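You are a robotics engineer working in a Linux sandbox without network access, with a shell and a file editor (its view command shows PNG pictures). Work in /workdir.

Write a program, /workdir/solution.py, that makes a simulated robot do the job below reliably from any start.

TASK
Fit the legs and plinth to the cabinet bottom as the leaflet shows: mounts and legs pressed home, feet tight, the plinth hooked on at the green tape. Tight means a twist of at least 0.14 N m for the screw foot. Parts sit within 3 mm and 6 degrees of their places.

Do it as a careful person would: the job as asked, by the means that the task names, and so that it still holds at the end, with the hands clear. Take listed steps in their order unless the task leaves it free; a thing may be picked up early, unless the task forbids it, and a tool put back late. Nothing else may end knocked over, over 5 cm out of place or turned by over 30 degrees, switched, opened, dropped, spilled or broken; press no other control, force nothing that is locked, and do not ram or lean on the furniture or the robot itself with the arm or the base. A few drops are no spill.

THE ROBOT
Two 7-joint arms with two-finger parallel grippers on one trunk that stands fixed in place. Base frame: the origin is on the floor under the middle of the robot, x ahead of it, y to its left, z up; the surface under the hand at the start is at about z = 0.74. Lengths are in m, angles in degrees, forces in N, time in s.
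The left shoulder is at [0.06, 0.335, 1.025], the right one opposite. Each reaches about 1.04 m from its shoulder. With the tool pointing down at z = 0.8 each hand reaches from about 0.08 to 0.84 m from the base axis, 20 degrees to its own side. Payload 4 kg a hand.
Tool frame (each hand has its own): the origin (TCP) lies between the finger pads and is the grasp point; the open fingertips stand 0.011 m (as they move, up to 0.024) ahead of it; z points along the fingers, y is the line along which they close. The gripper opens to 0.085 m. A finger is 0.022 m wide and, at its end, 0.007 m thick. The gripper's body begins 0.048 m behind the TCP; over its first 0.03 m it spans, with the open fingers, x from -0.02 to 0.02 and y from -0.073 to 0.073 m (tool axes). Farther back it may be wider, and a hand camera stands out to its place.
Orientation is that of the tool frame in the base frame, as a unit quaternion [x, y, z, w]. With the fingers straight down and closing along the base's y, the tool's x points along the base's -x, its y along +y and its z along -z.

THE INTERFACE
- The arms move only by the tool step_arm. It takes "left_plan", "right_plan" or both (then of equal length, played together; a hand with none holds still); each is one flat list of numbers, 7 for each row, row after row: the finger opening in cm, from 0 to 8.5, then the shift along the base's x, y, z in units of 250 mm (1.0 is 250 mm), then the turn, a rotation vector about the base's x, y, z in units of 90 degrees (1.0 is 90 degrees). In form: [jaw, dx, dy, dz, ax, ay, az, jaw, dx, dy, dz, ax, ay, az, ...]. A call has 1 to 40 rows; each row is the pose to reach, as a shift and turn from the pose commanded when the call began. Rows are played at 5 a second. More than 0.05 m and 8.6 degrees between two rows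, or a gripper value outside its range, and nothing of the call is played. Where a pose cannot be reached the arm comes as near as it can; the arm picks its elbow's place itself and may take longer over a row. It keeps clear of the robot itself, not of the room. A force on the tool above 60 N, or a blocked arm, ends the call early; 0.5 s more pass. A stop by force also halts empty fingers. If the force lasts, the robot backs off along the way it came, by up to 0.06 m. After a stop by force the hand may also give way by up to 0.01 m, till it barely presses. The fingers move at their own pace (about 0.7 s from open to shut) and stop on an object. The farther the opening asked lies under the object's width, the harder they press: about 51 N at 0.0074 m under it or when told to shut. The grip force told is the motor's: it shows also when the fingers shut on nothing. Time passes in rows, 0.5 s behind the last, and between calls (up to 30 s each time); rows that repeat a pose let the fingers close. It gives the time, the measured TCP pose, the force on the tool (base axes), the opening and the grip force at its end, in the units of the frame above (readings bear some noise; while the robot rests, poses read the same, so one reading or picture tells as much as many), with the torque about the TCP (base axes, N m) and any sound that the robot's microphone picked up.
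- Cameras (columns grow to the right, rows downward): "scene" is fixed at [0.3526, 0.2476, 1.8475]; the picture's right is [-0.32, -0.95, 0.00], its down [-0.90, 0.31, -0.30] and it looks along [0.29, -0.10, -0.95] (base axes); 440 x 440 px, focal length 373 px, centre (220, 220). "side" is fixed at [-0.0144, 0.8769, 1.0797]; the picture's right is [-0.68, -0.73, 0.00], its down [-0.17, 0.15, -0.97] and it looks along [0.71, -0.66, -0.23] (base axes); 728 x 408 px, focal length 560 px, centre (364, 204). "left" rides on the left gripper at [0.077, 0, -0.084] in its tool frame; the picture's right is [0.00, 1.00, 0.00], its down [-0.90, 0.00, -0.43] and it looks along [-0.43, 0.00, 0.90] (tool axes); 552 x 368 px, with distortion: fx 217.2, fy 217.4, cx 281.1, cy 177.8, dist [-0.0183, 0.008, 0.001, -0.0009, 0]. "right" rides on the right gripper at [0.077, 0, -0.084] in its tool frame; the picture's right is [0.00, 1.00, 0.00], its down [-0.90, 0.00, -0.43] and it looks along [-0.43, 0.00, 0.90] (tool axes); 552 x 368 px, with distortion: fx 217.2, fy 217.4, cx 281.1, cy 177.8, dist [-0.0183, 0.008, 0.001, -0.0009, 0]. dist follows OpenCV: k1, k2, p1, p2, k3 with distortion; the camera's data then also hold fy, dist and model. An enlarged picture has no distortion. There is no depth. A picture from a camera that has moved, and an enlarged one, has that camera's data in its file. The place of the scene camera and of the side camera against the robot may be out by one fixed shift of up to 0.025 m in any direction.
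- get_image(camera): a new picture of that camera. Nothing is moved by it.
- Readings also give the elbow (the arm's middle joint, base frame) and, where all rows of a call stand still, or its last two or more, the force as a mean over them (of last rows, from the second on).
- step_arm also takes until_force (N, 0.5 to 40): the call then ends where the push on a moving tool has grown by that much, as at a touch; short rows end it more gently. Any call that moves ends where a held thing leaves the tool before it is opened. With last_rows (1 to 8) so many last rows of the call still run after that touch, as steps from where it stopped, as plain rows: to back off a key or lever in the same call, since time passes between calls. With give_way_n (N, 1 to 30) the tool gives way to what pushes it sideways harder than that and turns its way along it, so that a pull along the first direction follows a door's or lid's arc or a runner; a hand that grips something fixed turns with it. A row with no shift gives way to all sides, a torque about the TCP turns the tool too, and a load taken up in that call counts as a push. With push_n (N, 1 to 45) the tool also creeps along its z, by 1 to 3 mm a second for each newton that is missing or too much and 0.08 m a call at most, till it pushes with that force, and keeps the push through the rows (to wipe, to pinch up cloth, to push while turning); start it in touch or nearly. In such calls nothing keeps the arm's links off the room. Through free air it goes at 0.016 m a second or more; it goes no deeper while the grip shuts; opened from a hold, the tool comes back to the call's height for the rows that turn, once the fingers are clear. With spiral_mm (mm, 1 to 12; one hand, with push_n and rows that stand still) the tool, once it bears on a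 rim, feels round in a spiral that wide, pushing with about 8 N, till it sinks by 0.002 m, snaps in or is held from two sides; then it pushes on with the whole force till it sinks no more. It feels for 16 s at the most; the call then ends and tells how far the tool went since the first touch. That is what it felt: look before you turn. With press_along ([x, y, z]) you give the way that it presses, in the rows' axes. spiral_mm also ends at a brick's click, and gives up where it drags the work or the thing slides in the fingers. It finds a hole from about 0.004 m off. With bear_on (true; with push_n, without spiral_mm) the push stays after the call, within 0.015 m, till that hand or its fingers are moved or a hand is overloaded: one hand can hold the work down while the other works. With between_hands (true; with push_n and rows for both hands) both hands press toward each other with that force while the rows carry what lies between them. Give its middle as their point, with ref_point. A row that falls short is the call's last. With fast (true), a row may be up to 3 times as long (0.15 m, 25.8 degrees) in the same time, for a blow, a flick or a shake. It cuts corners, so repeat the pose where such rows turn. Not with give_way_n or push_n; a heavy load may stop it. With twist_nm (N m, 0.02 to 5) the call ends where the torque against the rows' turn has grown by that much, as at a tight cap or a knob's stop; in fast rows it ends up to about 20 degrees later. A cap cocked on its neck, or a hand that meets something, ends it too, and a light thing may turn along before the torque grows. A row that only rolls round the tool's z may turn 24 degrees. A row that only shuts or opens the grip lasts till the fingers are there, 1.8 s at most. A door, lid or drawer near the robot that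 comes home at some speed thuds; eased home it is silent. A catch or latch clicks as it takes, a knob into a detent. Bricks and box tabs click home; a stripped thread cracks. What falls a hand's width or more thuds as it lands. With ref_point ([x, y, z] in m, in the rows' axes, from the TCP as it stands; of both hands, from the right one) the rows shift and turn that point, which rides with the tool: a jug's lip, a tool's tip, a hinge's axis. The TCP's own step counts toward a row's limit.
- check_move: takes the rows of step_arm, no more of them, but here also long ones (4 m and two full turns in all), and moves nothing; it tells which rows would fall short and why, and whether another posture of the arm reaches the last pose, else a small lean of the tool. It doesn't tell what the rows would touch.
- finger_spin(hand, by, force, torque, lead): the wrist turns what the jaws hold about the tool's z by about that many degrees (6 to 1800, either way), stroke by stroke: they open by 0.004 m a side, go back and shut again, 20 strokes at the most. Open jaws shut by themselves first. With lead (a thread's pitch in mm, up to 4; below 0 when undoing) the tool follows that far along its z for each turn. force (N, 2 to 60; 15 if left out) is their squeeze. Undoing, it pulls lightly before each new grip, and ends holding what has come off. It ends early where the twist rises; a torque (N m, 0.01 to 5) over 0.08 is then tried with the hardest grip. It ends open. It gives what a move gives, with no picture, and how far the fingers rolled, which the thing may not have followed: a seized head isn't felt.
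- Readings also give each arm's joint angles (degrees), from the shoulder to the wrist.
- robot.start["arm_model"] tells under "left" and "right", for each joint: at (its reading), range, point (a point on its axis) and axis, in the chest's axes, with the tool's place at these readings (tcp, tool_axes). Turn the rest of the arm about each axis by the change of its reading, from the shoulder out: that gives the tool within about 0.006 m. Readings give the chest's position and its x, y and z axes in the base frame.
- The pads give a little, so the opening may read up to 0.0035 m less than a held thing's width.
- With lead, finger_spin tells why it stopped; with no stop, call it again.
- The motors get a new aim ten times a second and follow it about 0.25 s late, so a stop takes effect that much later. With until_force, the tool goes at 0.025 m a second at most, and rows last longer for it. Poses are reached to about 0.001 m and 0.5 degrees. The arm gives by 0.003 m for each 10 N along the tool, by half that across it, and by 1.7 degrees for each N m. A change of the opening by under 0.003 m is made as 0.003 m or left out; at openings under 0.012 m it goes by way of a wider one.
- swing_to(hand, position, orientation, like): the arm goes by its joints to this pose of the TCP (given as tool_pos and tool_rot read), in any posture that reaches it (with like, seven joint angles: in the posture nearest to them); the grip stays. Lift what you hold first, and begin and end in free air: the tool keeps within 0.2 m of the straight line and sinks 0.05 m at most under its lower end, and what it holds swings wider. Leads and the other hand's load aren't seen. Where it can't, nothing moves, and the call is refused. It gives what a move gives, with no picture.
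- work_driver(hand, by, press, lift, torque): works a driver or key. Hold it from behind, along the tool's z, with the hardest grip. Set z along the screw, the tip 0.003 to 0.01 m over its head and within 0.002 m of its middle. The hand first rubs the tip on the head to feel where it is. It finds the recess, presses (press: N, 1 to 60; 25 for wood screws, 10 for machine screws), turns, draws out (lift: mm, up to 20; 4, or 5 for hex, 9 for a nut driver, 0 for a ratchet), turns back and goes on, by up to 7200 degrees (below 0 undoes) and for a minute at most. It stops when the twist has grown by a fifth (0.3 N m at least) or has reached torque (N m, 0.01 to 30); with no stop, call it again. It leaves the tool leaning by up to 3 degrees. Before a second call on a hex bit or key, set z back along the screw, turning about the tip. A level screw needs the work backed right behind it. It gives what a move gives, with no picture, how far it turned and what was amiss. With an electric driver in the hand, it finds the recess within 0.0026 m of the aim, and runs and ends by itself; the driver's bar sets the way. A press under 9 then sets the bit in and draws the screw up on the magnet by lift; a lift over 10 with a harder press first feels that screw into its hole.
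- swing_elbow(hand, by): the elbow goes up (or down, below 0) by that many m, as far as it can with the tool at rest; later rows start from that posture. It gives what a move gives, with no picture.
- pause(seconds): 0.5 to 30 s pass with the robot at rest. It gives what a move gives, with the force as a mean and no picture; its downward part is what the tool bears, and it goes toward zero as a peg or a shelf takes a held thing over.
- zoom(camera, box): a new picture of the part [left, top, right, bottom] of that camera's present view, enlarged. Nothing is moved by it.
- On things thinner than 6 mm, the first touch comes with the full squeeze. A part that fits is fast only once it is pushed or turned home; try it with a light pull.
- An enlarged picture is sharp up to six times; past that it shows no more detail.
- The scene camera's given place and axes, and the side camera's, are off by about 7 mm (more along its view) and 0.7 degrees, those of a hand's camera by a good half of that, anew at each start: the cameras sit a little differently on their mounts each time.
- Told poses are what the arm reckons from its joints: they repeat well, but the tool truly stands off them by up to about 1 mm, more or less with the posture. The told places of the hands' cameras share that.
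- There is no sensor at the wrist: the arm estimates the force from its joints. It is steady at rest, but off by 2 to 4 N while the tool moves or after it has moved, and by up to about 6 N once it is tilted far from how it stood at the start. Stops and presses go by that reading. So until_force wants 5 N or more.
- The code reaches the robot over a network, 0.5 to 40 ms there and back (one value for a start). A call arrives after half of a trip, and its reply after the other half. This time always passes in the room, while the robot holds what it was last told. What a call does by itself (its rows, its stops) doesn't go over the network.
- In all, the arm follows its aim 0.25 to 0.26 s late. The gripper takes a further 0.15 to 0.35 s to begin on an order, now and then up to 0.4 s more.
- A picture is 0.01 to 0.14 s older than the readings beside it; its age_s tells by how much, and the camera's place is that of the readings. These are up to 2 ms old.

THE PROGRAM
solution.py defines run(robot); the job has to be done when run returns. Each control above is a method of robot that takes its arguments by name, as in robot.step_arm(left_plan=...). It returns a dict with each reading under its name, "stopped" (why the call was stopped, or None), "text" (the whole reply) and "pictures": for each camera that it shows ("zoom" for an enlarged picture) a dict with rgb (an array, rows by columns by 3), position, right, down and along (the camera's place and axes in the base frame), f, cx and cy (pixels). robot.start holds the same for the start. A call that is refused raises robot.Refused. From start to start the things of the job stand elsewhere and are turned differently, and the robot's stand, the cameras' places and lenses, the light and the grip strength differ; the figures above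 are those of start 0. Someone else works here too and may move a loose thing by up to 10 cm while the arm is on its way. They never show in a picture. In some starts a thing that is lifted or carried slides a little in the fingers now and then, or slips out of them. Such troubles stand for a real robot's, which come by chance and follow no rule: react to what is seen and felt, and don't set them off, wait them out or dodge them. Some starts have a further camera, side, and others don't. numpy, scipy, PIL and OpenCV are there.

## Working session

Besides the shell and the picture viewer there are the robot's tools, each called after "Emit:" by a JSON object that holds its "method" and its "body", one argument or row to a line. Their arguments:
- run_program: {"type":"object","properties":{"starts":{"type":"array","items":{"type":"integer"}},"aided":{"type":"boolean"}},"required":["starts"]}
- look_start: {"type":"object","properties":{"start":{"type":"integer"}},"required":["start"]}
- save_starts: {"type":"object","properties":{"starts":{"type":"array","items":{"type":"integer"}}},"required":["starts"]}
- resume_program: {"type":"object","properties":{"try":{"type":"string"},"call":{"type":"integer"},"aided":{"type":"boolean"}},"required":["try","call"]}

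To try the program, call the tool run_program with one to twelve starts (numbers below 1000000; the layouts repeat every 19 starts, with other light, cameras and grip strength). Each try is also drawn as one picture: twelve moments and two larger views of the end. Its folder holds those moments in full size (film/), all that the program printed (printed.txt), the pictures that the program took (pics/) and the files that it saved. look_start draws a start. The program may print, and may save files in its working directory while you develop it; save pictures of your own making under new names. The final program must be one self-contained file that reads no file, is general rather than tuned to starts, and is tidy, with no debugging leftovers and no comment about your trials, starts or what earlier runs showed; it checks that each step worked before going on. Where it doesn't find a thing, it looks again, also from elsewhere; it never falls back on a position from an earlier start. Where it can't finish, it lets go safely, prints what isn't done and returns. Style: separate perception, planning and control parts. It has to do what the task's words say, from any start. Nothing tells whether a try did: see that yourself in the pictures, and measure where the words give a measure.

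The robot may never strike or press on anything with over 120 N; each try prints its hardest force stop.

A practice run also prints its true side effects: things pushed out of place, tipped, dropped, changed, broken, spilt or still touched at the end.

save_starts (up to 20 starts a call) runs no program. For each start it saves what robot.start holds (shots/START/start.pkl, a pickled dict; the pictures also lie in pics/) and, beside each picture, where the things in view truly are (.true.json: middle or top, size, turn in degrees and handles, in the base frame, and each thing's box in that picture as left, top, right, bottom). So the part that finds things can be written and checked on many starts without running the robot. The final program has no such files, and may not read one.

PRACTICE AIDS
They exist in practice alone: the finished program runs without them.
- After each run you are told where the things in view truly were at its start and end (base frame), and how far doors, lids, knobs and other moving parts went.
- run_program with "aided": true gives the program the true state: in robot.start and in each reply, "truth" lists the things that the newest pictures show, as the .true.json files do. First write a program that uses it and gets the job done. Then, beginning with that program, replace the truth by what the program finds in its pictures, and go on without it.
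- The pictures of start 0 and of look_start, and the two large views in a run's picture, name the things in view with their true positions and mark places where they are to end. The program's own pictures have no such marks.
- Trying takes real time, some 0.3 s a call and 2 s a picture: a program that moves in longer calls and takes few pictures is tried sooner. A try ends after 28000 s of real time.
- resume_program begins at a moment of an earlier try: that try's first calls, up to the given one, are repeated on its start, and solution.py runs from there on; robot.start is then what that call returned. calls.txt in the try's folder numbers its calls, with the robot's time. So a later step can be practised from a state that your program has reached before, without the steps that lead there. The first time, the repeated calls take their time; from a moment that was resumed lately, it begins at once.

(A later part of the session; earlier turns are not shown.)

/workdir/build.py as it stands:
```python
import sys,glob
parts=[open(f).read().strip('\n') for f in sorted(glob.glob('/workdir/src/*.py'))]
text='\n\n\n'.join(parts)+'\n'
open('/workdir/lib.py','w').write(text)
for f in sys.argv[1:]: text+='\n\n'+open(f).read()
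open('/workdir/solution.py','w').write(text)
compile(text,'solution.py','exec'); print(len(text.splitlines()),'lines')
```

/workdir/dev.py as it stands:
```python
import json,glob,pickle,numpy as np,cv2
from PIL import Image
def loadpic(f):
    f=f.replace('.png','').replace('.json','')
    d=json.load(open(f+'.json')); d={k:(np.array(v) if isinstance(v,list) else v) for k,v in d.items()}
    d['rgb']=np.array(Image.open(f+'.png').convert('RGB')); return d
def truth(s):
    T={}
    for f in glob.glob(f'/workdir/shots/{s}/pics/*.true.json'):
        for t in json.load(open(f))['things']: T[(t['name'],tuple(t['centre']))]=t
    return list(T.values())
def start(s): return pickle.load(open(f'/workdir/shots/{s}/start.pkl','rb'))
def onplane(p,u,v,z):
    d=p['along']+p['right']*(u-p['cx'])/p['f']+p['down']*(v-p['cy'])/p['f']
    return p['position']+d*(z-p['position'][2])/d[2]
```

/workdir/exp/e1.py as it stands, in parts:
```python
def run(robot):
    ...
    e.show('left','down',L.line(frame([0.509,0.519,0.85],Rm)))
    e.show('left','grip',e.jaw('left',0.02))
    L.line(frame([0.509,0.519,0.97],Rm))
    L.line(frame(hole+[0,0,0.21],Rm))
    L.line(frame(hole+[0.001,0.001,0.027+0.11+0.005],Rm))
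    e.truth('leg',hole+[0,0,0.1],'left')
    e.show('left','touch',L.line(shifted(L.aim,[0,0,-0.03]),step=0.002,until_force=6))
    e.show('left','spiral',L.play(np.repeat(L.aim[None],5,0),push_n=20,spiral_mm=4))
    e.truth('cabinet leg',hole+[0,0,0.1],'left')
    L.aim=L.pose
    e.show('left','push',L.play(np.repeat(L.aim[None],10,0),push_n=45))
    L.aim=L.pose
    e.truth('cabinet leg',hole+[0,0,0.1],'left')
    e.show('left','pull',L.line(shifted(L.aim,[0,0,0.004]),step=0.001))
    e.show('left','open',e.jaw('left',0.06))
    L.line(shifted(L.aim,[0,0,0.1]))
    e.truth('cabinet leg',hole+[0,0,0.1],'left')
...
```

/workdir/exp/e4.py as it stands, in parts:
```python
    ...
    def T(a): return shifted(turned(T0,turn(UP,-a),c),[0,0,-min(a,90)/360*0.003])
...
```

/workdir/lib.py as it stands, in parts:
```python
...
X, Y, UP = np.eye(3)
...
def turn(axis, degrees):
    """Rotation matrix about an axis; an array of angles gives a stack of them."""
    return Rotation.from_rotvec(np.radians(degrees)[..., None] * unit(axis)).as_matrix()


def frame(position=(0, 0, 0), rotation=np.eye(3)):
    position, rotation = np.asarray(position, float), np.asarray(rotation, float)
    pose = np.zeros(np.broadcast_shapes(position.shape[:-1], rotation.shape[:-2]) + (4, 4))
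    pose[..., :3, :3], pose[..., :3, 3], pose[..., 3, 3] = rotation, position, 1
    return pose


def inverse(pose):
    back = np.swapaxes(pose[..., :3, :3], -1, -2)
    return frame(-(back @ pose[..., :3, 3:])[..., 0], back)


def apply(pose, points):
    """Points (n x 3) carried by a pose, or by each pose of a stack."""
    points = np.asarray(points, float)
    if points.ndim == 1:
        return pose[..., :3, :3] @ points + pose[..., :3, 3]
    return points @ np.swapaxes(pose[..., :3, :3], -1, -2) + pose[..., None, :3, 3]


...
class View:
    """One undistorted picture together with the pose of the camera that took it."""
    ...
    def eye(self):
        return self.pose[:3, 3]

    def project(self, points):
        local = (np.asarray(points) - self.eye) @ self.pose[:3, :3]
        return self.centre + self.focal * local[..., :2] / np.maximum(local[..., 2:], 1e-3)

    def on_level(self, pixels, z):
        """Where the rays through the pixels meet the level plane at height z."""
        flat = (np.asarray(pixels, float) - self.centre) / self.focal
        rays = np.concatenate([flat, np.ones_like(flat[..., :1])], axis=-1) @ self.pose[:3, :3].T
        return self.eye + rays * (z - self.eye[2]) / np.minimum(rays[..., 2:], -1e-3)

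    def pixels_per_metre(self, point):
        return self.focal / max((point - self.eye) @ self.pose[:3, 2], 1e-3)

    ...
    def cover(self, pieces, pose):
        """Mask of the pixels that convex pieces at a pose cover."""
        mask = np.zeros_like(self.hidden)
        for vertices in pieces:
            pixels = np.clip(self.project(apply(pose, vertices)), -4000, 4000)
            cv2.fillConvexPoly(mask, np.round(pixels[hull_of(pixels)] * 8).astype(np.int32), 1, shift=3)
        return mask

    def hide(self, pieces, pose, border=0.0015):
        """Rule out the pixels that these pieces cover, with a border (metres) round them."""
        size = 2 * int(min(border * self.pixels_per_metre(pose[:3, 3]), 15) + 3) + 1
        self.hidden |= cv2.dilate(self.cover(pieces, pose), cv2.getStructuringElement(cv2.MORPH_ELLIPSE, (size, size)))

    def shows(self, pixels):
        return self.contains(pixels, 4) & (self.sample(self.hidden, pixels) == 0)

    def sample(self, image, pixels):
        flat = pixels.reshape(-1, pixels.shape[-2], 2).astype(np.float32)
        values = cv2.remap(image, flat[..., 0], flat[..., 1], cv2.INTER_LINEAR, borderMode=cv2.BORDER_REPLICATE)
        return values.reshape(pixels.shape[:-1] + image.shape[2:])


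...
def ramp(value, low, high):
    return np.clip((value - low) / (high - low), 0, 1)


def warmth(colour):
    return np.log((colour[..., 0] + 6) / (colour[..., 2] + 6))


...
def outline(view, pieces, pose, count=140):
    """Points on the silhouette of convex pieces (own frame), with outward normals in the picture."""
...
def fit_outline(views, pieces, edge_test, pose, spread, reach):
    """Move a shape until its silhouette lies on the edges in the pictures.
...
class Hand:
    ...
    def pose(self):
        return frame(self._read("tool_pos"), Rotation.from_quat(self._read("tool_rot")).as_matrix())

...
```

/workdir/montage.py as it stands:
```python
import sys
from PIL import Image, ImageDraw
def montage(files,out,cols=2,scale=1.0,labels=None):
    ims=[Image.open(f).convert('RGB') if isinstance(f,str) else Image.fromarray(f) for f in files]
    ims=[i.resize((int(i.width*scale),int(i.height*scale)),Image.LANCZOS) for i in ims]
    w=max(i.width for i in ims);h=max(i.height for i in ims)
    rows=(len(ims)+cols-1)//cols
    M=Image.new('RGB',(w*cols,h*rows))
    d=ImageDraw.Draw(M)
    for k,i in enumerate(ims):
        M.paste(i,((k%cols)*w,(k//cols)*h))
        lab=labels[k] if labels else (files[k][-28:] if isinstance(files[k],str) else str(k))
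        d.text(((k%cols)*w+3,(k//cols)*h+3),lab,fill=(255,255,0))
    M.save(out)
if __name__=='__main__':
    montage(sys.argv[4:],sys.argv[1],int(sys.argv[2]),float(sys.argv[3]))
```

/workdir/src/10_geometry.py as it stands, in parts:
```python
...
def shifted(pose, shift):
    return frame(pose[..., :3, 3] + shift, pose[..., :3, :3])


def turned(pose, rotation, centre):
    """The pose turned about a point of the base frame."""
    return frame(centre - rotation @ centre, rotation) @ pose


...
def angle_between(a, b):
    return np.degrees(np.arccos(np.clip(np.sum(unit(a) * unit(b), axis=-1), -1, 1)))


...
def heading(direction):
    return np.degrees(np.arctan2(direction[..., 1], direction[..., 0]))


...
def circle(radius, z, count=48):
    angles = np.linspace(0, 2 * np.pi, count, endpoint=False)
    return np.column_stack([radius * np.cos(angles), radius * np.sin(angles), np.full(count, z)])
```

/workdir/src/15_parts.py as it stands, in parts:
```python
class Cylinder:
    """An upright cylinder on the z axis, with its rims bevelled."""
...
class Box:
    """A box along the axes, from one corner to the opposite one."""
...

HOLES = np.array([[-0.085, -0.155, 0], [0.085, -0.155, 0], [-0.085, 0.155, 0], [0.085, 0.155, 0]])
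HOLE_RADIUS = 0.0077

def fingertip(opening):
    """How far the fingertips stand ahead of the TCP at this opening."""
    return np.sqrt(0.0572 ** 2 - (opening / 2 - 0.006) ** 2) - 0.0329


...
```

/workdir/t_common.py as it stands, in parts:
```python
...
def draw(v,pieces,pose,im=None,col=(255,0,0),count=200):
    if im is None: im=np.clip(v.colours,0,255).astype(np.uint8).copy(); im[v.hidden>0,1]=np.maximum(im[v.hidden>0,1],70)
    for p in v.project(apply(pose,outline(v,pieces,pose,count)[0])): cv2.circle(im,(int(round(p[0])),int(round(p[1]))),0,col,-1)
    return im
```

```bash
cd /workdir
python3 - <<'EOF'
from t_common import *
O=pickle.load(open('O.pkl','rb'))
for i,o in enumerate(O):
    print(i,[ (t['centre'],t['yaw']) for t in o['truth'] if 'board' in t['name']],len(o.get('board',[])))
o=O[4]
montage([b[2]['rgb'] for b in o['board']],'view/a.png',3,1.0)
EOF
```

```text
0 [([0.694, -0.117, 0.808], -90.0)] 0
1 [([0.71, -0.225, 0.808], -91.0)] 0
2 [([0.689, -0.284, 0.808], -88.0)] 0
3 [([0.64, -0.339, 0.808], -90.0)] 6
4 [([0.617, -0.185, 0.808], -90.0)] 6
5 [([0.64, -0.339, 0.808], -90.0)] 6
6 [([0.58, -0.286, 0.808], -83.0)] 6
7 [([0.685, -0.33, 0.808], -85.0)] 6
8 [([0.675, -0.289, 0.808], -92.0)] 6
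```

View /workdir/view/a.png

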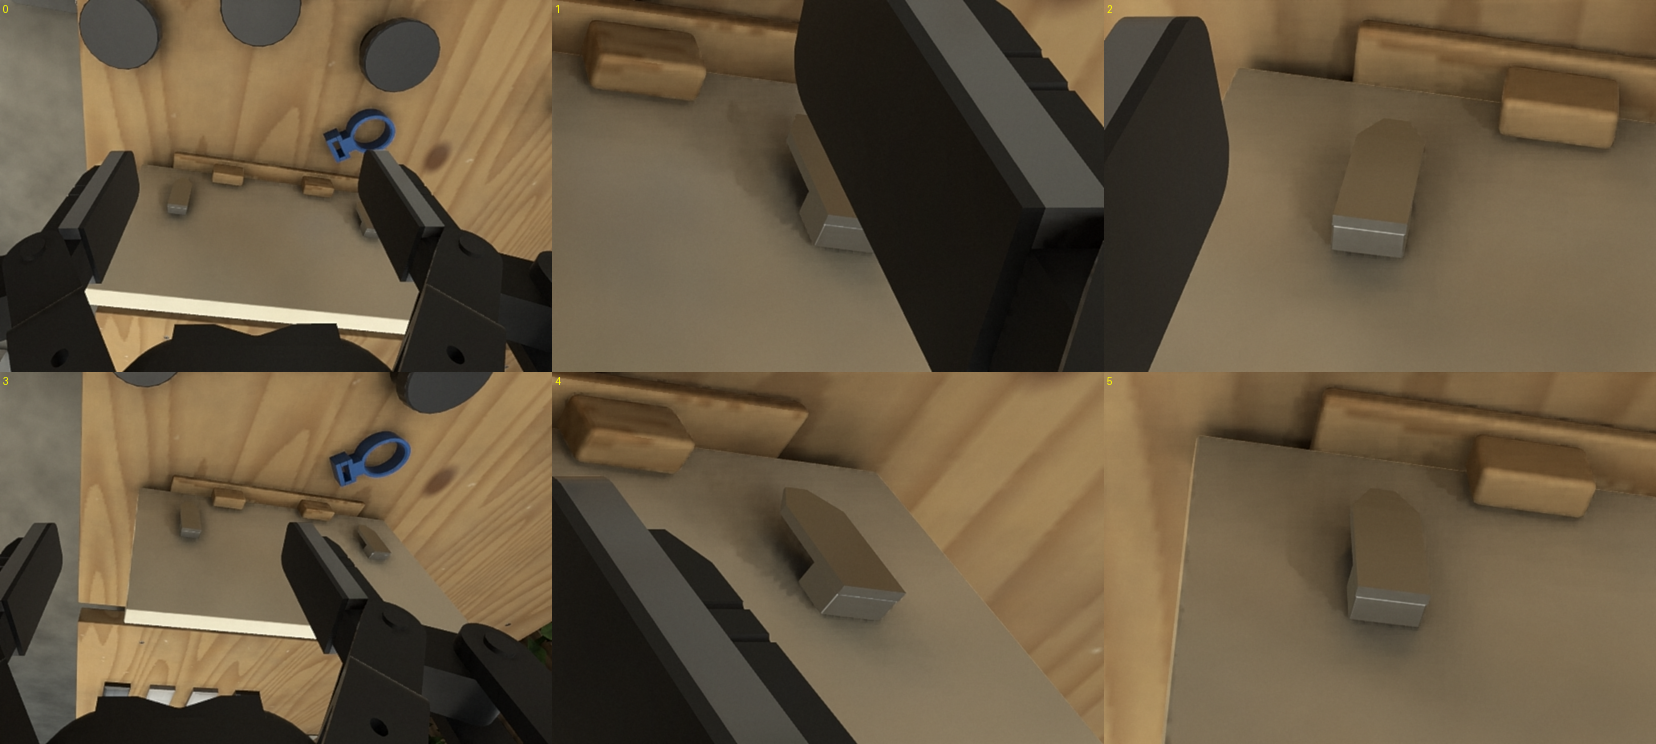

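```bash
cd /workdir; python3 - <<'EOF'
from t_common import *
O=pickle.load(open('O.pkl','rb'))
o=O[4]
t=o['board'][0][1]; Rb=turn(UP,t['yaw']+90); B=frame(np.array(t['centre'])+Rb@[0,-0.005,0.063],Rb)
def bp(k,px,y):
    v=View(o['board'][k][2],o['corr']['right'])
    d=v.pose[:3,:3]@np.r_[(np.array(px)-v.centre)/v.focal,1]
    e=apply(inverse(B),v.eye); d=Rb.T@d
    return (e+d*(y-e[1])/d[1])*1e3
for k,name,px,y in [(5,'top L',(248,224),.018),(5,'top R',(323,230),.018),(5,'tipL',(268,117),.018),(5,'tipR',(289,118),.018),(5,'shoulder',(248,131),.018),(5,'spacer top at board',(246,249),.008),(5,'board corner',(96,64),.008),
  (4,'top L',(293,214),.018),(4,'top R',(353,221),.018),(4,'spacer bottom at board',(246,208),.008),(4,'spacer top board',(269,241),.008),(4,'spacer bottom at tongue',(263,190),.015),(4,'tip',(235,116),.018),(4,'tip',(255,118),.018),(4,'shoulder',(283,138),.018),(4,'board corner',(325,99),.008),
  (2,'top L',(229,215),.018),(2,'top R',(304,222),.018),(2,'tipL',(275,119),.018),(2,'tipR',(305,121),.018),(2,'spacer top at board',(230,249),.008),(2,'seam',(229,225),.015),(2,'corner',(134,68),.008)]:
    print(k,name,bp(k,px,y))
EOF
```

```text
5 top L [-93.87  18.   -63.09]
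5 top R [-77.58  18.   -64.01]
5 tipL [-87.42  18.   -98.45]
5 tipR [-82.29  18.   -99.1 ]
5 shoulder [-92.51  18.   -92.53]
5 spacer top at board [-92.11   8.   -65.44]
5 board corner [-128.43    8.   -122.09]
4 top L [ 76.88  18.   -66.56]
4 top R [ 92.48  18.   -66.69]
4 spacer bottom at board [ 76.74   8.   -76.68]
4 spacer top board [ 76.95   8.   -66.71]
4 spacer bottom at tongue [ 76.88  15.   -76.38]
4 tip [ 80.61  18.   -98.92]
4 tip [ 86.41  18.   -99.18]
4 shoulder [ 90.45  18.   -92.83]
4 board corner [ 128.72    8.   -123.55]
2 top L [-92.32  18.   -66.66]
2 top R [-76.28  18.   -67.34]
2 tipL [-88.31  18.   -98.81]
2 tipR [-81.18  18.   -99.51]
2 spacer top at board [-91.46   8.   -66.8 ]
2 seam [-92.14  15.   -66.78]
2 corner [-128.52    8.   -122.69]
```

```bash
cd /workdir
python3 - <<'EOF'
from t_common import *
O=pickle.load(open('O.pkl','rb'))
ims=[];lab=[]
for i in (3,4,5,6,7,8):
    for h,t,e,p in O[i].get('ends',[])[:2]: ims.append(p['rgb']); lab.append(f'{i} e={e}')
print([len(o.get('ends',[])) for o in O])
montage(ims,'view/a.png',4,0.75,lab)
montage([p['rgb'] for i in (0,3,6) for p in O[i]['scene']],'view/b.png',4,1.0)
EOF
```

```text
[0, 0, 0, 8, 4, 4, 8, 4, 0]
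```

View /workdir/view/a.png

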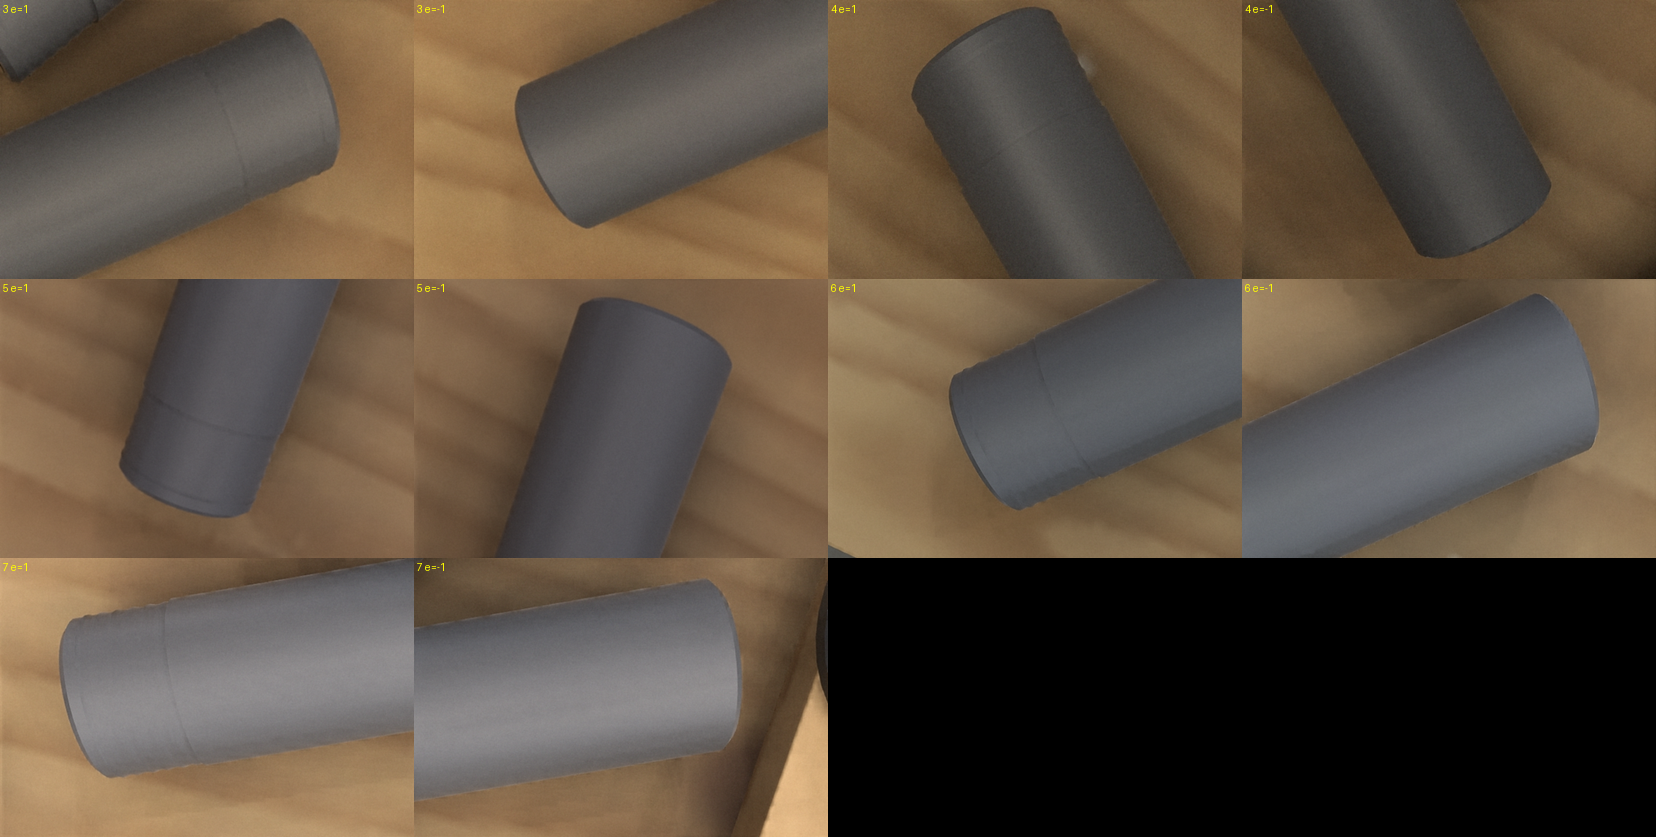

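View /workdir/view/b.png

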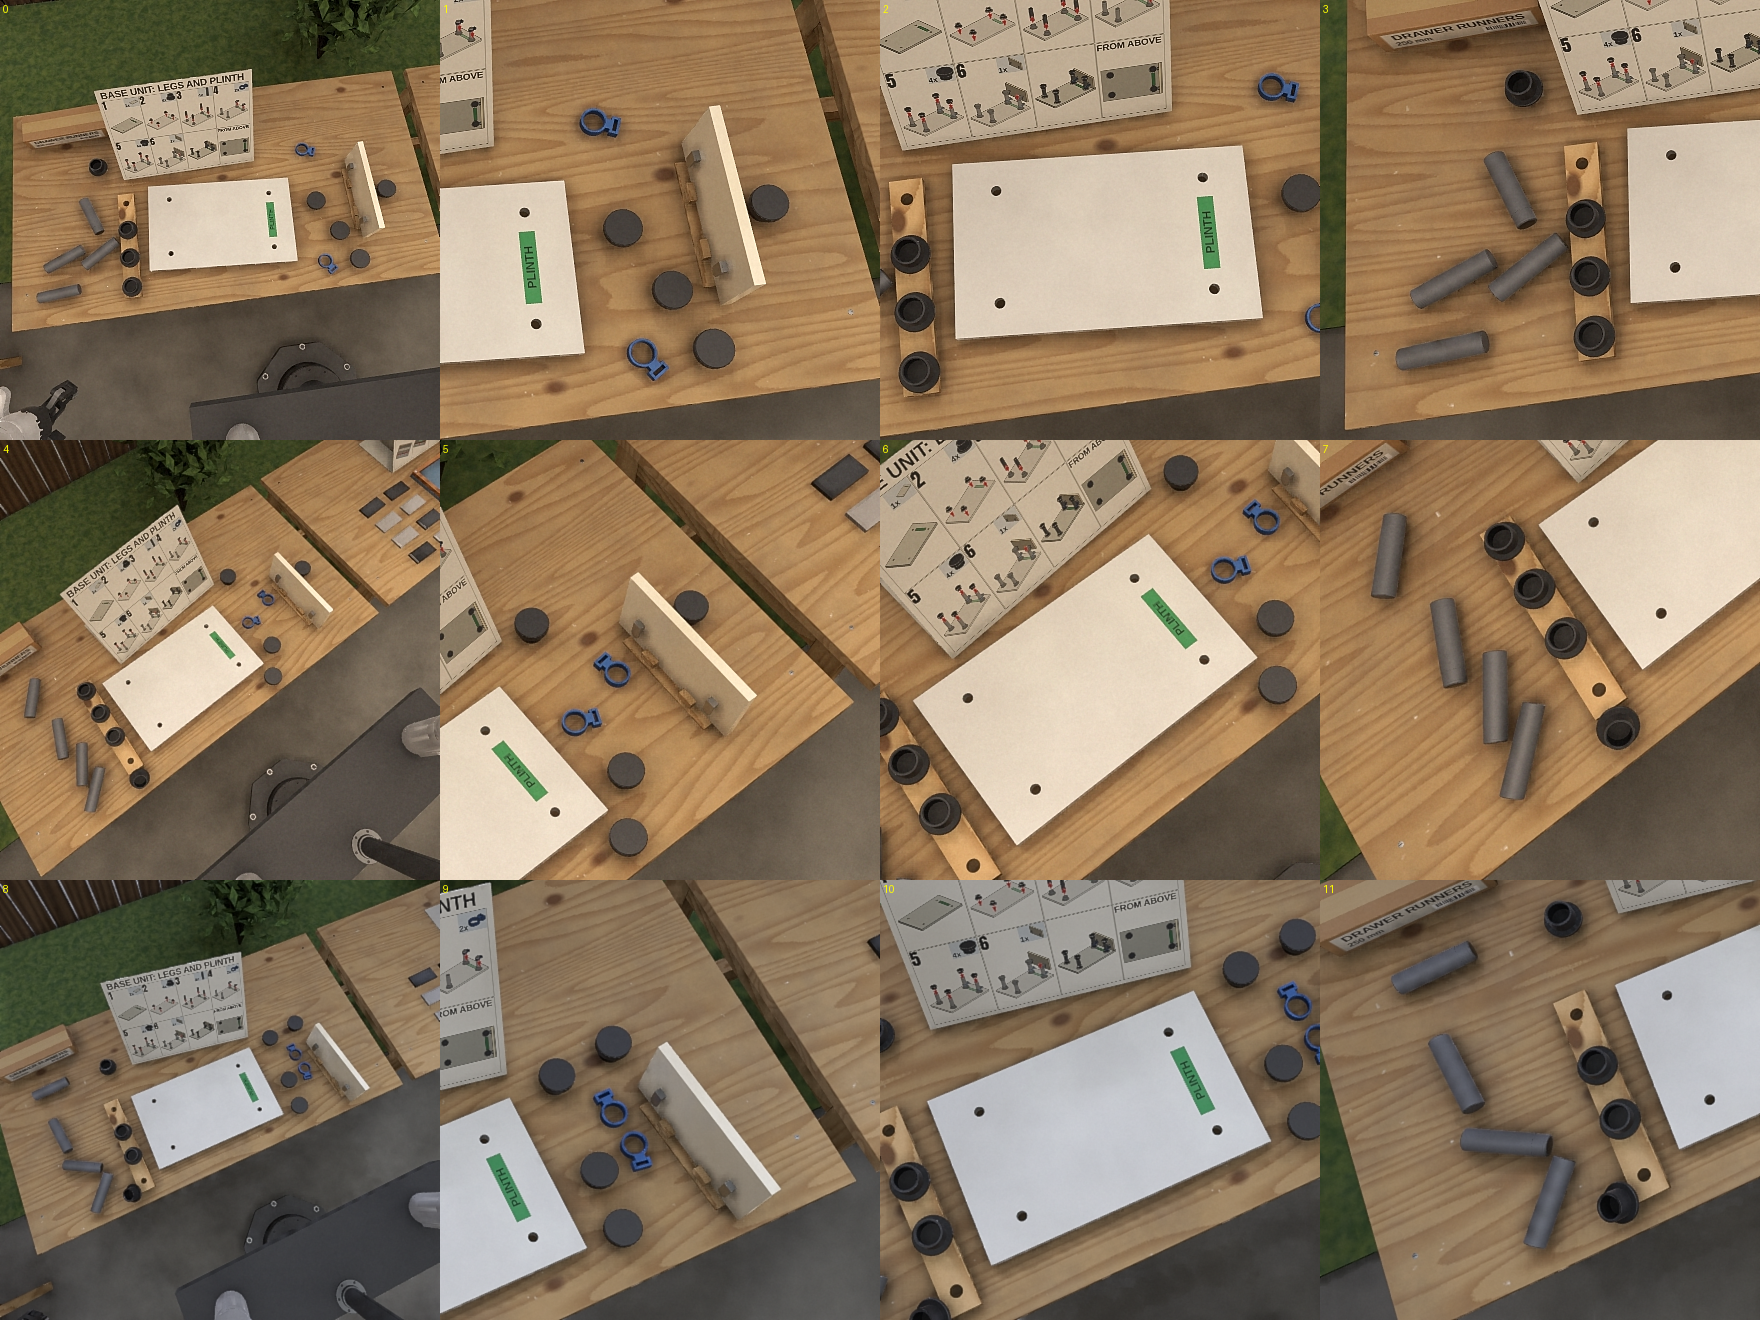

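```bash
cd /workdir; python3 - <<'EOF'
s=open('src/15_parts.py').read()
head,rest=s.split("HOLES = np.array")
grip=rest[rest.index("def fingertip(opening)"):]
parts='''@dataclass(frozen=True)
class Hold:
    """Where a part can be pinched: on a line parallel to its z axis, between two heights."""
    width: float
    heights: tuple
    stations: tuple
    spins: tuple = (0,)
    centre: float = 0.0


class Kind:
    """A kind of part. Its own z axis points up once it is fitted.

    rests are the rotations in which it can lie, those in which it is laid out first;
    symmetries are the rotations about its middle that leave it as it is.
    """

    def __init__(self, name, count, solids, holds, rests, laid_out, symmetries, pieces=None):
        self.name, self.count, self.solids, self.holds = name, count, solids, holds
        self.rests, self.laid_out = rests, rests[:laid_out]
        self.pieces = pieces or [solid.vertices for solid in solids]
        self.vertices = np.vstack([solid.vertices for solid in solids])
        self.skin = np.vstack([solid.skin for solid in solids])
        self.middle = UP * (self.vertices[:, 2].min() + self.vertices[:, 2].max()) / 2
        self.symmetries = turned(np.eye(4), symmetries, self.middle)
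        self.round = len(symmetries) > 2

    def distance(self, points):
        return np.min([solid.distance(points) for solid in self.solids], axis=0)

    def resting(self, rotation, spot):
        """The pose in which it lies so turned with its middle over a spot on a level surface."""
        middle, lowest = rotation @ self.middle, (self.vertices @ rotation[2]).min()
        return frame(spot - [middle[0], middle[1], lowest], rotation)


@dataclass(eq=False)
class Part:
    kind: Kind
    pose: np.ndarray
    way_known: bool = False

    @property
    def middle(self):
        return apply(self.pose, self.kind.middle)


def tilts(*degrees):
    return [turn(Y, angle) for angle in degrees]


SPINS = turn(UP, np.arange(0, 360, 15))
MOUNT = Kind("mount", 4, [Cylinder(0.0075, -0.012, 0.001, 0.0015), Cylinder(0.029, 0, 0.005, 0.001),
                          Cylinder(0.0205, 0.004, 0.0275, 0.0007)],
             [Hold(0.041, (0.005, 0.0275), (0.012, 0.018))], tilts(0, 28, 110, 180), 2, SPINS)
LEG = Kind("leg", 4, [Cylinder(0.016, 0, 0.12, 0.0011)],
           [Hold(0.032, (0, 0.12), (0.06, 0.08, 0.095))], tilts(90, 0), 2, SPINS)
FOOT = Kind("foot", 4, [Cylinder(0.0205, 0, 0.022, 0.0007), Cylinder(0.0282, 0.021, 0.0327, 0.0007)],
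            [Hold(0.0564, (0.021, 0.033), (0.027,))], tilts(0, 70, 90, 180), 1, SPINS)
CLIP = Kind("clip", 2, [Cylinder(0.0204, 0, 0.0137), Box([0.018, -0.008, 0], [0.028, 0.008, 0.0137]),
                        Box([0.0265, -0.0139, 0], [0.04, 0.0139, 0.0137])],
            [Hold(0.0408, (0, 0.014), (0.005, 0.009), (-15, 0, 15)), Hold(0.0604, (0, 0.014), (0.005, 0.009), (90,), 0.0098)],
            [np.eye(3), turn(Y, 9.6) @ turn(X, 90)], 1, turn(X, np.array([0, 180])))
BOARD = Box([-0.13, -0.008, 0], [0.13, 0.008, 0.125])
HOOKS = [Box([x - 0.008, 0.008, 0.025], [x + 0.008, 0.018, 0.058]) for x in (-0.085, 0.085)]
PLINTH = Kind("plinth", 1, [BOARD, *HOOKS], [Hold(0.016, (0, 0.125), (0.105,), (0, 180))], [np.eye(3)], 1,
              np.eye(3)[None], pieces=[BOARD.vertices[BOARD.vertices[:, 2] > 0]])
KINDS = (MOUNT, LEG, CLIP, FOOT, PLINTH)

TABLE_HEIGHT = 0.74
PANEL = Box([-0.132, -0.22, -0.018], [0.132, 0.22, 0])
PANEL_TOP = PANEL.vertices[PANEL.vertices[:, 2] == 0]
HOLES = np.array([[-0.085, -0.155, 0], [0.085, -0.155, 0], [-0.085, 0.155, 0], [0.085, 0.155, 0]])
HOLE_RADIUS = 0.0077
RACK = Box([-0.162, -0.026, -0.016], [0.162, 0.026, 0])
RACK_PITCH = 0.086
PLINTH_STAND = Box([-0.1, -0.032, -0.006], [0.1, 0.032, 0.012])
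SLOT = np.array([0.03325, 0, 0.0137])
TONGUE_OFFSET = 0.0165
THREAD_LENGTH, THREAD_PITCH, THREAD_TURNS = 0.018, 0.003, 3


'''
open('src/15_parts.py','w').write(head+parts+grip)
s=open('src/10_geometry.py').read()
open('src/10_geometry.py','w').write(s)
EOF
cat > src/30_finding.py <<'EOF'
def brightness(colour):
    return ramp(colour[..., 2], 105, 150)


APPEARANCE = {MOUNT: (greyness, grey_edge), LEG: (greyness, grey_edge), FOOT: (greyness, grey_edge),
              CLIP: (blueness, blue_edge), PLINTH: (brightness, bright_edge)}


def stitch(pictures, scale):
    """One large picture from a whole view (the first) and enlarged parts of it."""
    whole = pictures[0]
    height, width = np.shape(whole["rgb"])[:2]
    large = dict(whole, f=whole["f"] * scale, cx=whole["cx"] * scale, cy=whole["cy"] * scale)
    canvas = np.zeros((height * scale, width * scale, 3), np.uint8)
    for picture in pictures:
        ratio = large["f"] / picture["f"]
        shift = [large[key] - 0.5 - ratio * (picture[key] - 0.5) for key in ("cx", "cy")]
        cv2.warpAffine(np.asarray(picture["rgb"], np.uint8), np.column_stack([ratio * np.eye(2), shift]),
                       canvas.shape[1::-1], canvas, cv2.INTER_LINEAR, cv2.BORDER_TRANSPARENT)
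    return dict(large, rgb=canvas)


def disc(radius):
    return cv2.getStructuringElement(cv2.MORPH_ELLIPSE, (2 * int(radius) + 1,) * 2)


def table_mask(view, panel):
    """The pixels of the table top: the hull of the wood that lies round the panel."""
    scale = view.pixels_per_metre(panel[:3, 3])
    colours = cv2.blur(view.colours, (5, 5))
    wood = (warmth(colours) > 0.45) & (colours[..., 0] > 1.12 * colours[..., 1]) & (colours[..., 0] > 80)
    wood = cv2.morphologyEx(wood.astype(np.uint8) | view.cover([PANEL.vertices], panel), cv2.MORPH_CLOSE, disc(0.004 * scale))
    labels = cv2.connectedComponents(cv2.morphologyEx(wood, cv2.MORPH_OPEN, disc(0.018 * scale)))[1]
    column, row = view.project(panel[:3, 3]).astype(int)
    hull = cv2.convexHull(cv2.findNonZero((labels == labels[row, column]).astype(np.uint8)))
    return cv2.fillConvexPoly(np.zeros_like(view.hidden), hull, 1)


def ground_under(point, panel):
    """Height of the panel or the table under a point."""
    on_panel = np.all(abs(apply(inverse(panel), point)[:2]) < PANEL.high[:2])
    return panel[2, 3] + (0 if on_panel else PANEL.low[2])


def headings(kind, rest):
    """The turns about the upright in which a part lying in this way looks different."""
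    if kind.round and abs(rest[2, 2]) > 0.99:
        return [0]
    return {LEG: range(0, 180, 12), PLINTH: range(0, 180, 4), CLIP: range(0, 360, 15)}.get(kind, range(0, 360, 30))


def guesses(view, likeness, seed, kind, rest, panel):
    """(score, pose) of the part lying in one way over the seed pixel, for each heading, best first."""
    spot = view.on_level(seed, panel[2, 3])
    spot[2] = ground_under(spot, panel)
    scale = view.pixels_per_metre(spot)
    steps = np.linspace(-1, 1, 25) * scale * (0.048 if kind is LEG else 0.03)
    offsets = np.stack(np.meshgrid(steps, steps), axis=-1).reshape(-1, 1, 2)
    found = []
    for yaw in headings(kind, rest):
        pose = kind.resting(turn(UP, yaw) @ rest, spot)
        centre = apply(pose, np.vstack(kind.pieces).mean(axis=0))
        pose = shifted(pose, view.on_level(seed, centre[2]) - centre)
        points, normals = outline(view, kind.pieces, pose, 60)
        pixels, gap = view.project(apply(pose, points)) + offsets, 0.0025 * scale * normals
        inside, outside = view.sample(likeness, pixels - gap), view.sample(likeness, pixels + gap)
        shown = view.shows(pixels)
        scores = (shown * inside * (1 - 0.7 * outside) + 0.4 * ~shown).mean(axis=1)
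        scores *= np.mean(np.sum((pixels - seed) * normals, axis=2) > 0, axis=1) > 0.75
        moved = view.on_level(seed + offsets[scores.argmax(), 0], centre[2]) - view.on_level(seed, centre[2])
        found.append((scores.max(), shifted(pose, moved)))
    return sorted(found, key=lambda guess: -guess[0])


def fit_resting(views, kind, pose, reach):
    """Fit a part that lies on a level surface: it may be shifted and turned about the upright."""
    return fit_outline(views, kind.pieces, APPEARANCE[kind][1], pose, [0.01, 0.01, 0.002 if kind is MOUNT else 0.0005, 0, 0, 10], reach)


def plain_top(view, pose):
    """Whether a foot at this pose would show its plain disc, and not a mount's rim and hollow."""
    pixels = view.project(apply(pose, np.vstack([circle(radius, 0.0327) for radius in np.linspace(0.004, 0.024, 8)])))
    values = view.sample(view.colours, pixels).mean(axis=1)[view.shows(pixels)]
    if len(values) < 50:
        return True
    low, middle, high = np.percentile(values, [15, 50, 85])
    return high - low < 0.2 * middle + 2


def identify(view, likeness, seed, choices, panel):
    """The part that best explains the picture at the seed pixel, or None. choices: (kind, rest) pairs."""
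    tries = [(score, kind, pose) for kind, rest in choices
             for score, pose in guesses(view, likeness, seed, kind, rest, panel)[:2]]
    top = max(score for score, _, _ in tries)
    best, best_score = None, 0.55
    for score, kind, pose in tries:
        if score < max(0.4, 0.75 * top):
            continue
        fit = fit_resting([view], kind, pose, 0.006)
        score = fit.support * min(1, fit.seen / 0.45)
        if kind is FOOT and fit.pose[2, 2] > 0.99:
            score *= 1.15 if plain_top(view, fit.pose) else 0
        if score > best_score:
            best, best_score = Part(kind, fit.pose), score
    return best


def find_parts(view, area, choices, panel):
    """All parts of one colour in an area of the picture; each is then hidden in the view."""
    likeness = APPEARANCE[choices[0][0]][0](view.colours).astype(np.float32)
    scale = view.pixels_per_metre(panel[:3, 3])
    mask = cv2.morphologyEx((likeness > 0.5).astype(np.uint8), cv2.MORPH_CLOSE, disc(0.002 * scale)) & area
    if choices[0][0] is CLIP:
        mask = cv2.morphologyEx(mask, cv2.MORPH_CLOSE, disc(0.018 * scale))
    depth = cv2.distanceTransform(mask & (view.hidden == 0), cv2.DIST_L2, 3) / scale
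    depth[depth > 0.045] = 0
    found = []
    for _ in range(40):
        row, column = np.unravel_index(depth.argmax(), depth.shape)
        if depth[row, column] < (0.009 if choices[0][0].round else 0.005):
            break
        part = identify(view, likeness, np.array([column, row], float), choices, panel)
        cv2.circle(depth, (int(column), int(row)), int(max(0.025, 1.5 * depth[row, column]) * scale), 0, -1)
        if part:
            found.append(part)
            view.hide([solid.vertices for solid in part.kind.solids], part.pose, 0)
            depth[view.hidden > 0] = 0
    return found


def find_rack(view, mounts):
    """Pose of the top of the rack that mounts stand in, from its row of dark holes; None if there is none."""
    best, darkest = None, 70
    for a, b in itertools.combinations([mount.pose[:3, 3] for mount in mounts], 2):
        steps = round(np.linalg.norm(b - a) / RACK_PITCH)
        if not 1 <= steps <= 3 or abs(np.linalg.norm(b - a) - steps * RACK_PITCH) > 0.006:
            continue
        for first in range(4 - steps):
            holes = a + np.outer(np.arange(4) - first, (b - a) * [1, 1, 0] / steps)
            pixels = view.project(holes[:, None] + circle(0.003, 0, 8))
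            red = view.sample(view.colours, pixels)[..., 0].mean(axis=1).max() * 150 / np.median(
                view.sample(view.colours, view.project((holes[1:] + holes[:-1]) / 2))[:, 0])
            if red < darkest:
                best, darkest = frame(holes.mean(axis=0), turn(UP, heading(b - a))), red
    return best


def find_signs(view, area, panel):
    """(box, pose) round each large pale thing on the table that is not a part, such as the leaflet."""
    scale, table = view.pixels_per_metre(panel[:3, 3]), panel[2, 3] + PANEL.low[2]
    white = np.median(view.sample(view.colours, view.project(apply(panel, circle(0.1, 0)))))
    pale = (abs(warmth(view.colours)) < 0.33) & (view.colours.mean(axis=2) > 0.45 * white) & (view.hidden == 0)
    pale = cv2.morphologyEx(pale.astype(np.uint8) & area, cv2.MORPH_CLOSE, disc(0.003 * scale))
    pale &= 1 - cv2.dilate(view.cover([PANEL.vertices], panel), disc(0.006 * scale))
    signs = []
    for contour in cv2.findContours(cv2.morphologyEx(pale, cv2.MORPH_OPEN, disc(0.003 * scale)),
                                    cv2.RETR_EXTERNAL, cv2.CHAIN_APPROX_SIMPLE)[0]:
        if cv2.contourArea(contour) > 0.0012 * scale ** 2:
            centre, size, angle = cv2.minAreaRect(view.on_level(contour[:, 0], table)[:, :2].astype(np.float32))
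            half = np.array([size[0] / 2, size[1] / 2, 0])
            box = Box(-half, half + [0, 0, min(0.3, 0.03 + 1.5 * min(size))], spacing=1)
            signs.append((box, frame([*centre, table], turn(UP, angle))))
    return signs
EOF
python3 build.py; cat > t_find.py <<'EOF'
from t_common import *
import time,sys
O=pickle.load(open('O.pkl','rb'))
ims=[]
NAME={'mount':'leg mount','leg':'cabinet leg','foot':'screw foot','clip':'plinth clip','plinth':'plinth board'}
def report(parts,truth):
    out=[]
    used=set()
    for p in parts:
        c=p.middle+(p.pose[:3,0]*0.01 if p.kind is CLIP else 0)
        T=[(i,t) for i,t in enumerate(truth) if 'panel' not in t['name']]
        i,t=min(T,key=lambda t:np.linalg.norm(np.array(t[1]['centre'])-c)); used.add(i)
        d=np.linalg.norm(np.array(t['centre'])-c)*1e3; tilt=angle_between(p.pose[:3,2],UP)
        bad=NAME[p.kind.name]!=t['name'] or d>8 or abs(tilt-t['tilt'])>5
        out.append(f"{'!!' if bad else ''}{p.kind.name}:{d:.0f}"+(f"(t{tilt:.0f}/{t['tilt']} {t['name']} {c})" if bad else ''))
    out+=['MISSING %s %s'%(t['name'],t['centre']) for i,t in enumerate(truth) if i not in used and 'panel' not in t['name']]
    return ' '.join(out)
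if __name__=='__main__':
  for k,o in enumerate(O):
    t0=time.time()
    v=View(stitch(o['scene'],2),o['corr']['scene'],o['bal']['scene']); P=o['panel']
    area=table_mask(v,P)
    nop=area&(1-cv2.dilate(v.cover([PANEL.vertices],P),disc(5)))
    parts=find_parts(v,nop,[(PLINTH,np.eye(3))],P); t1=time.time()
    parts+=find_parts(v,area,[(CLIP,r) for r in CLIP.laid_out],P); t2=time.time()
    parts+=find_parts(v,area,[(K,r) for K in (MOUNT,LEG,FOOT) for r in K.laid_out],P); t3=time.time()
    rack=find_rack(v,[p for p in parts if p.kind is MOUNT]); signs=find_signs(v,area,P)
    print(k,report(parts,o['truth']),'rack',rack is not None,len(signs),np.diff([t0,t1,t2,t3,time.time()]))
    v.hidden[:]=0
    im=np.clip(v.colours,0,255).astype(np.uint8); im[area==0]//=2
    for p in parts: draw(v,p.kind.pieces,p.pose,im,{MOUNT:(255,0,0),LEG:(0,255,0),FOOT:(0,255,255)}.get(p.kind,(255,0,255)))
    if rack is not None: draw(v,[RACK.vertices],rack,im,(255,255,0),400)
    for b,T in signs: draw(v,[b.vertices[b.vertices[:,2]==0]],T,im,(255,0,0),800)
    ims.append(im[100:720])
  montage(ims[:6],'view/a.png',2,1.0)
EOF
python3 t_find.py
```

```text
872 lines
0 !!plinth:95(t0/0 leg mount [0.93 0.59 0.8 ]) clip:1 clip:0 foot:1 foot:1 !!mount:4(t28/0 leg mount [0.51 0.59 0.76]) mount:3 foot:1 foot:1 mount:4 mount:4 leg:1 leg:0 leg:1 leg:2 MISSING plinth board [0.694, -0.117, 0.808] rack True 3 [8.19 0.24 6.67 0.03]
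1 !!plinth:45(t0/0 plinth board [ 0.75 -0.24  0.8 ]) clip:4 foot:3 mount:5 mount:5 foot:4 mount:6 foot:5 leg:4 !!leg:185(t90/28 leg mount [0.91 0.44 0.76]) mount:5 leg:4 leg:4 leg:5 !!mount:5(t28/0 screw foot [0.45 0.03 0.76]) MISSING plinth clip [0.505, -0.099, 0.747] rack True 1 [6.58 0.1  3.68 0.02]
2 !!plinth:10(t0/0 plinth board [ 0.69 -0.29  0.8 ]) !!plinth:159(t0/0 leg mount [0.98 0.35 0.8 ]) clip:0 clip:2 !!foot:8(t0/0 leg mount [0.51 0.44 0.76]) mount:0 !!foot:8(t0/0 leg mount [0.6  0.44 0.76]) mount:1 foot:1 foot:1 foot:1 foot:3 leg:1 leg:1 leg:1 leg:2 rack False 2 [6.   0.17 4.12 0.02]
3 !!plinth:114(t0/0 screw foot [ 0.93 -0.15  0.8 ]) clip:2 clip:2 mount:2 mount:4 mount:4 foot:2 mount:4 foot:2 foot:2 foot:2 leg:1 leg:1 leg:2 leg:3 !!leg:148(t90/90 cabinet leg [1.02 0.51 0.76]) MISSING plinth board [0.64, -0.339, 0.808] rack True 2 [7.03 0.25 7.33 0.03]
4 !!plinth:252(t0/0 screw foot [0.84 0.21 0.8 ]) !!plinth:10(t0/0 plinth board [ 0.62 -0.19  0.8 ]) clip:1 clip:3 !!mount:6(t28/0 leg mount [0.83 0.62 0.76]) foot:1 foot:0 mount:4 mount:5 foot:1 foot:1 leg:2 !!leg:148(t90/0 screw foot [0.85 0.11 0.76]) !!mount:2(t0/28 leg mount [0.45 0.54 0.76]) leg:1 leg:2 leg:2 rack True 1 [8.74 0.25 7.63 0.03]
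5 !!plinth:294(t0/0 leg mount [1.04 0.28 0.8 ]) !!plinth:106(t0/0 plinth clip [ 0.94 -0.13  0.8 ]) clip:1 clip:3 mount:2 foot:1 foot:2 foot:1 mount:5 !!mount:5(t28/0 screw foot [ 0.45 -0.03  0.76]) mount:2 !!mount:5(t28/0 leg mount [0.8  0.44 0.76]) leg:2 leg:3 leg:2 leg:3 MISSING plinth board [0.64, -0.339, 0.808] rack False 3 [8.28 0.17 4.77 0.02]
6 clip:2 clip:0 foot:1 mount:5 mount:5 !!mount:5(t28/0 leg mount [0.9  0.4  0.76]) foot:1 foot:2 leg:2 leg:2 leg:2 leg:2 MISSING plinth board [0.58, -0.286, 0.808] MISSING leg mount [0.476, 0.473, 0.76] MISSING screw foot [0.783, -0.26, 0.756] rack True 2 [4.87 0.18 3.58 0.02]
7 !!plinth:20(t0/0 plinth board [ 0.67 -0.34  0.8 ]) !!plinth:109(t0/90 cabinet leg [0.94 0.31 0.8 ]) !!plinth:149(t0/0 screw foot [ 0.98 -0.09  0.8 ]) clip:1 clip:3 mount:5 foot:1 foot:1 mount:5 mount:2 !!mount:175(t28/0 screw foot [ 0.95 -0.05  0.76]) foot:1 foot:1 mount:1 leg:2 leg:2 leg:1 leg:2 rack True 2 [6.26 0.17 4.28 0.02]
8 clip:2 clip:1 mount:2 mount:4 !!mount:4(t28/0 leg mount [0.6  0.43 0.76]) foot:2 foot:3 foot:3 mount:2 foot:3 leg:1 leg:1 leg:3 leg:2 !!leg:268(t90/0 leg mount [1.11 0.31 0.76]) MISSING plinth board [0.675, -0.289, 0.808] rack True 2 [6.22 0.18 5.   0.02]
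```

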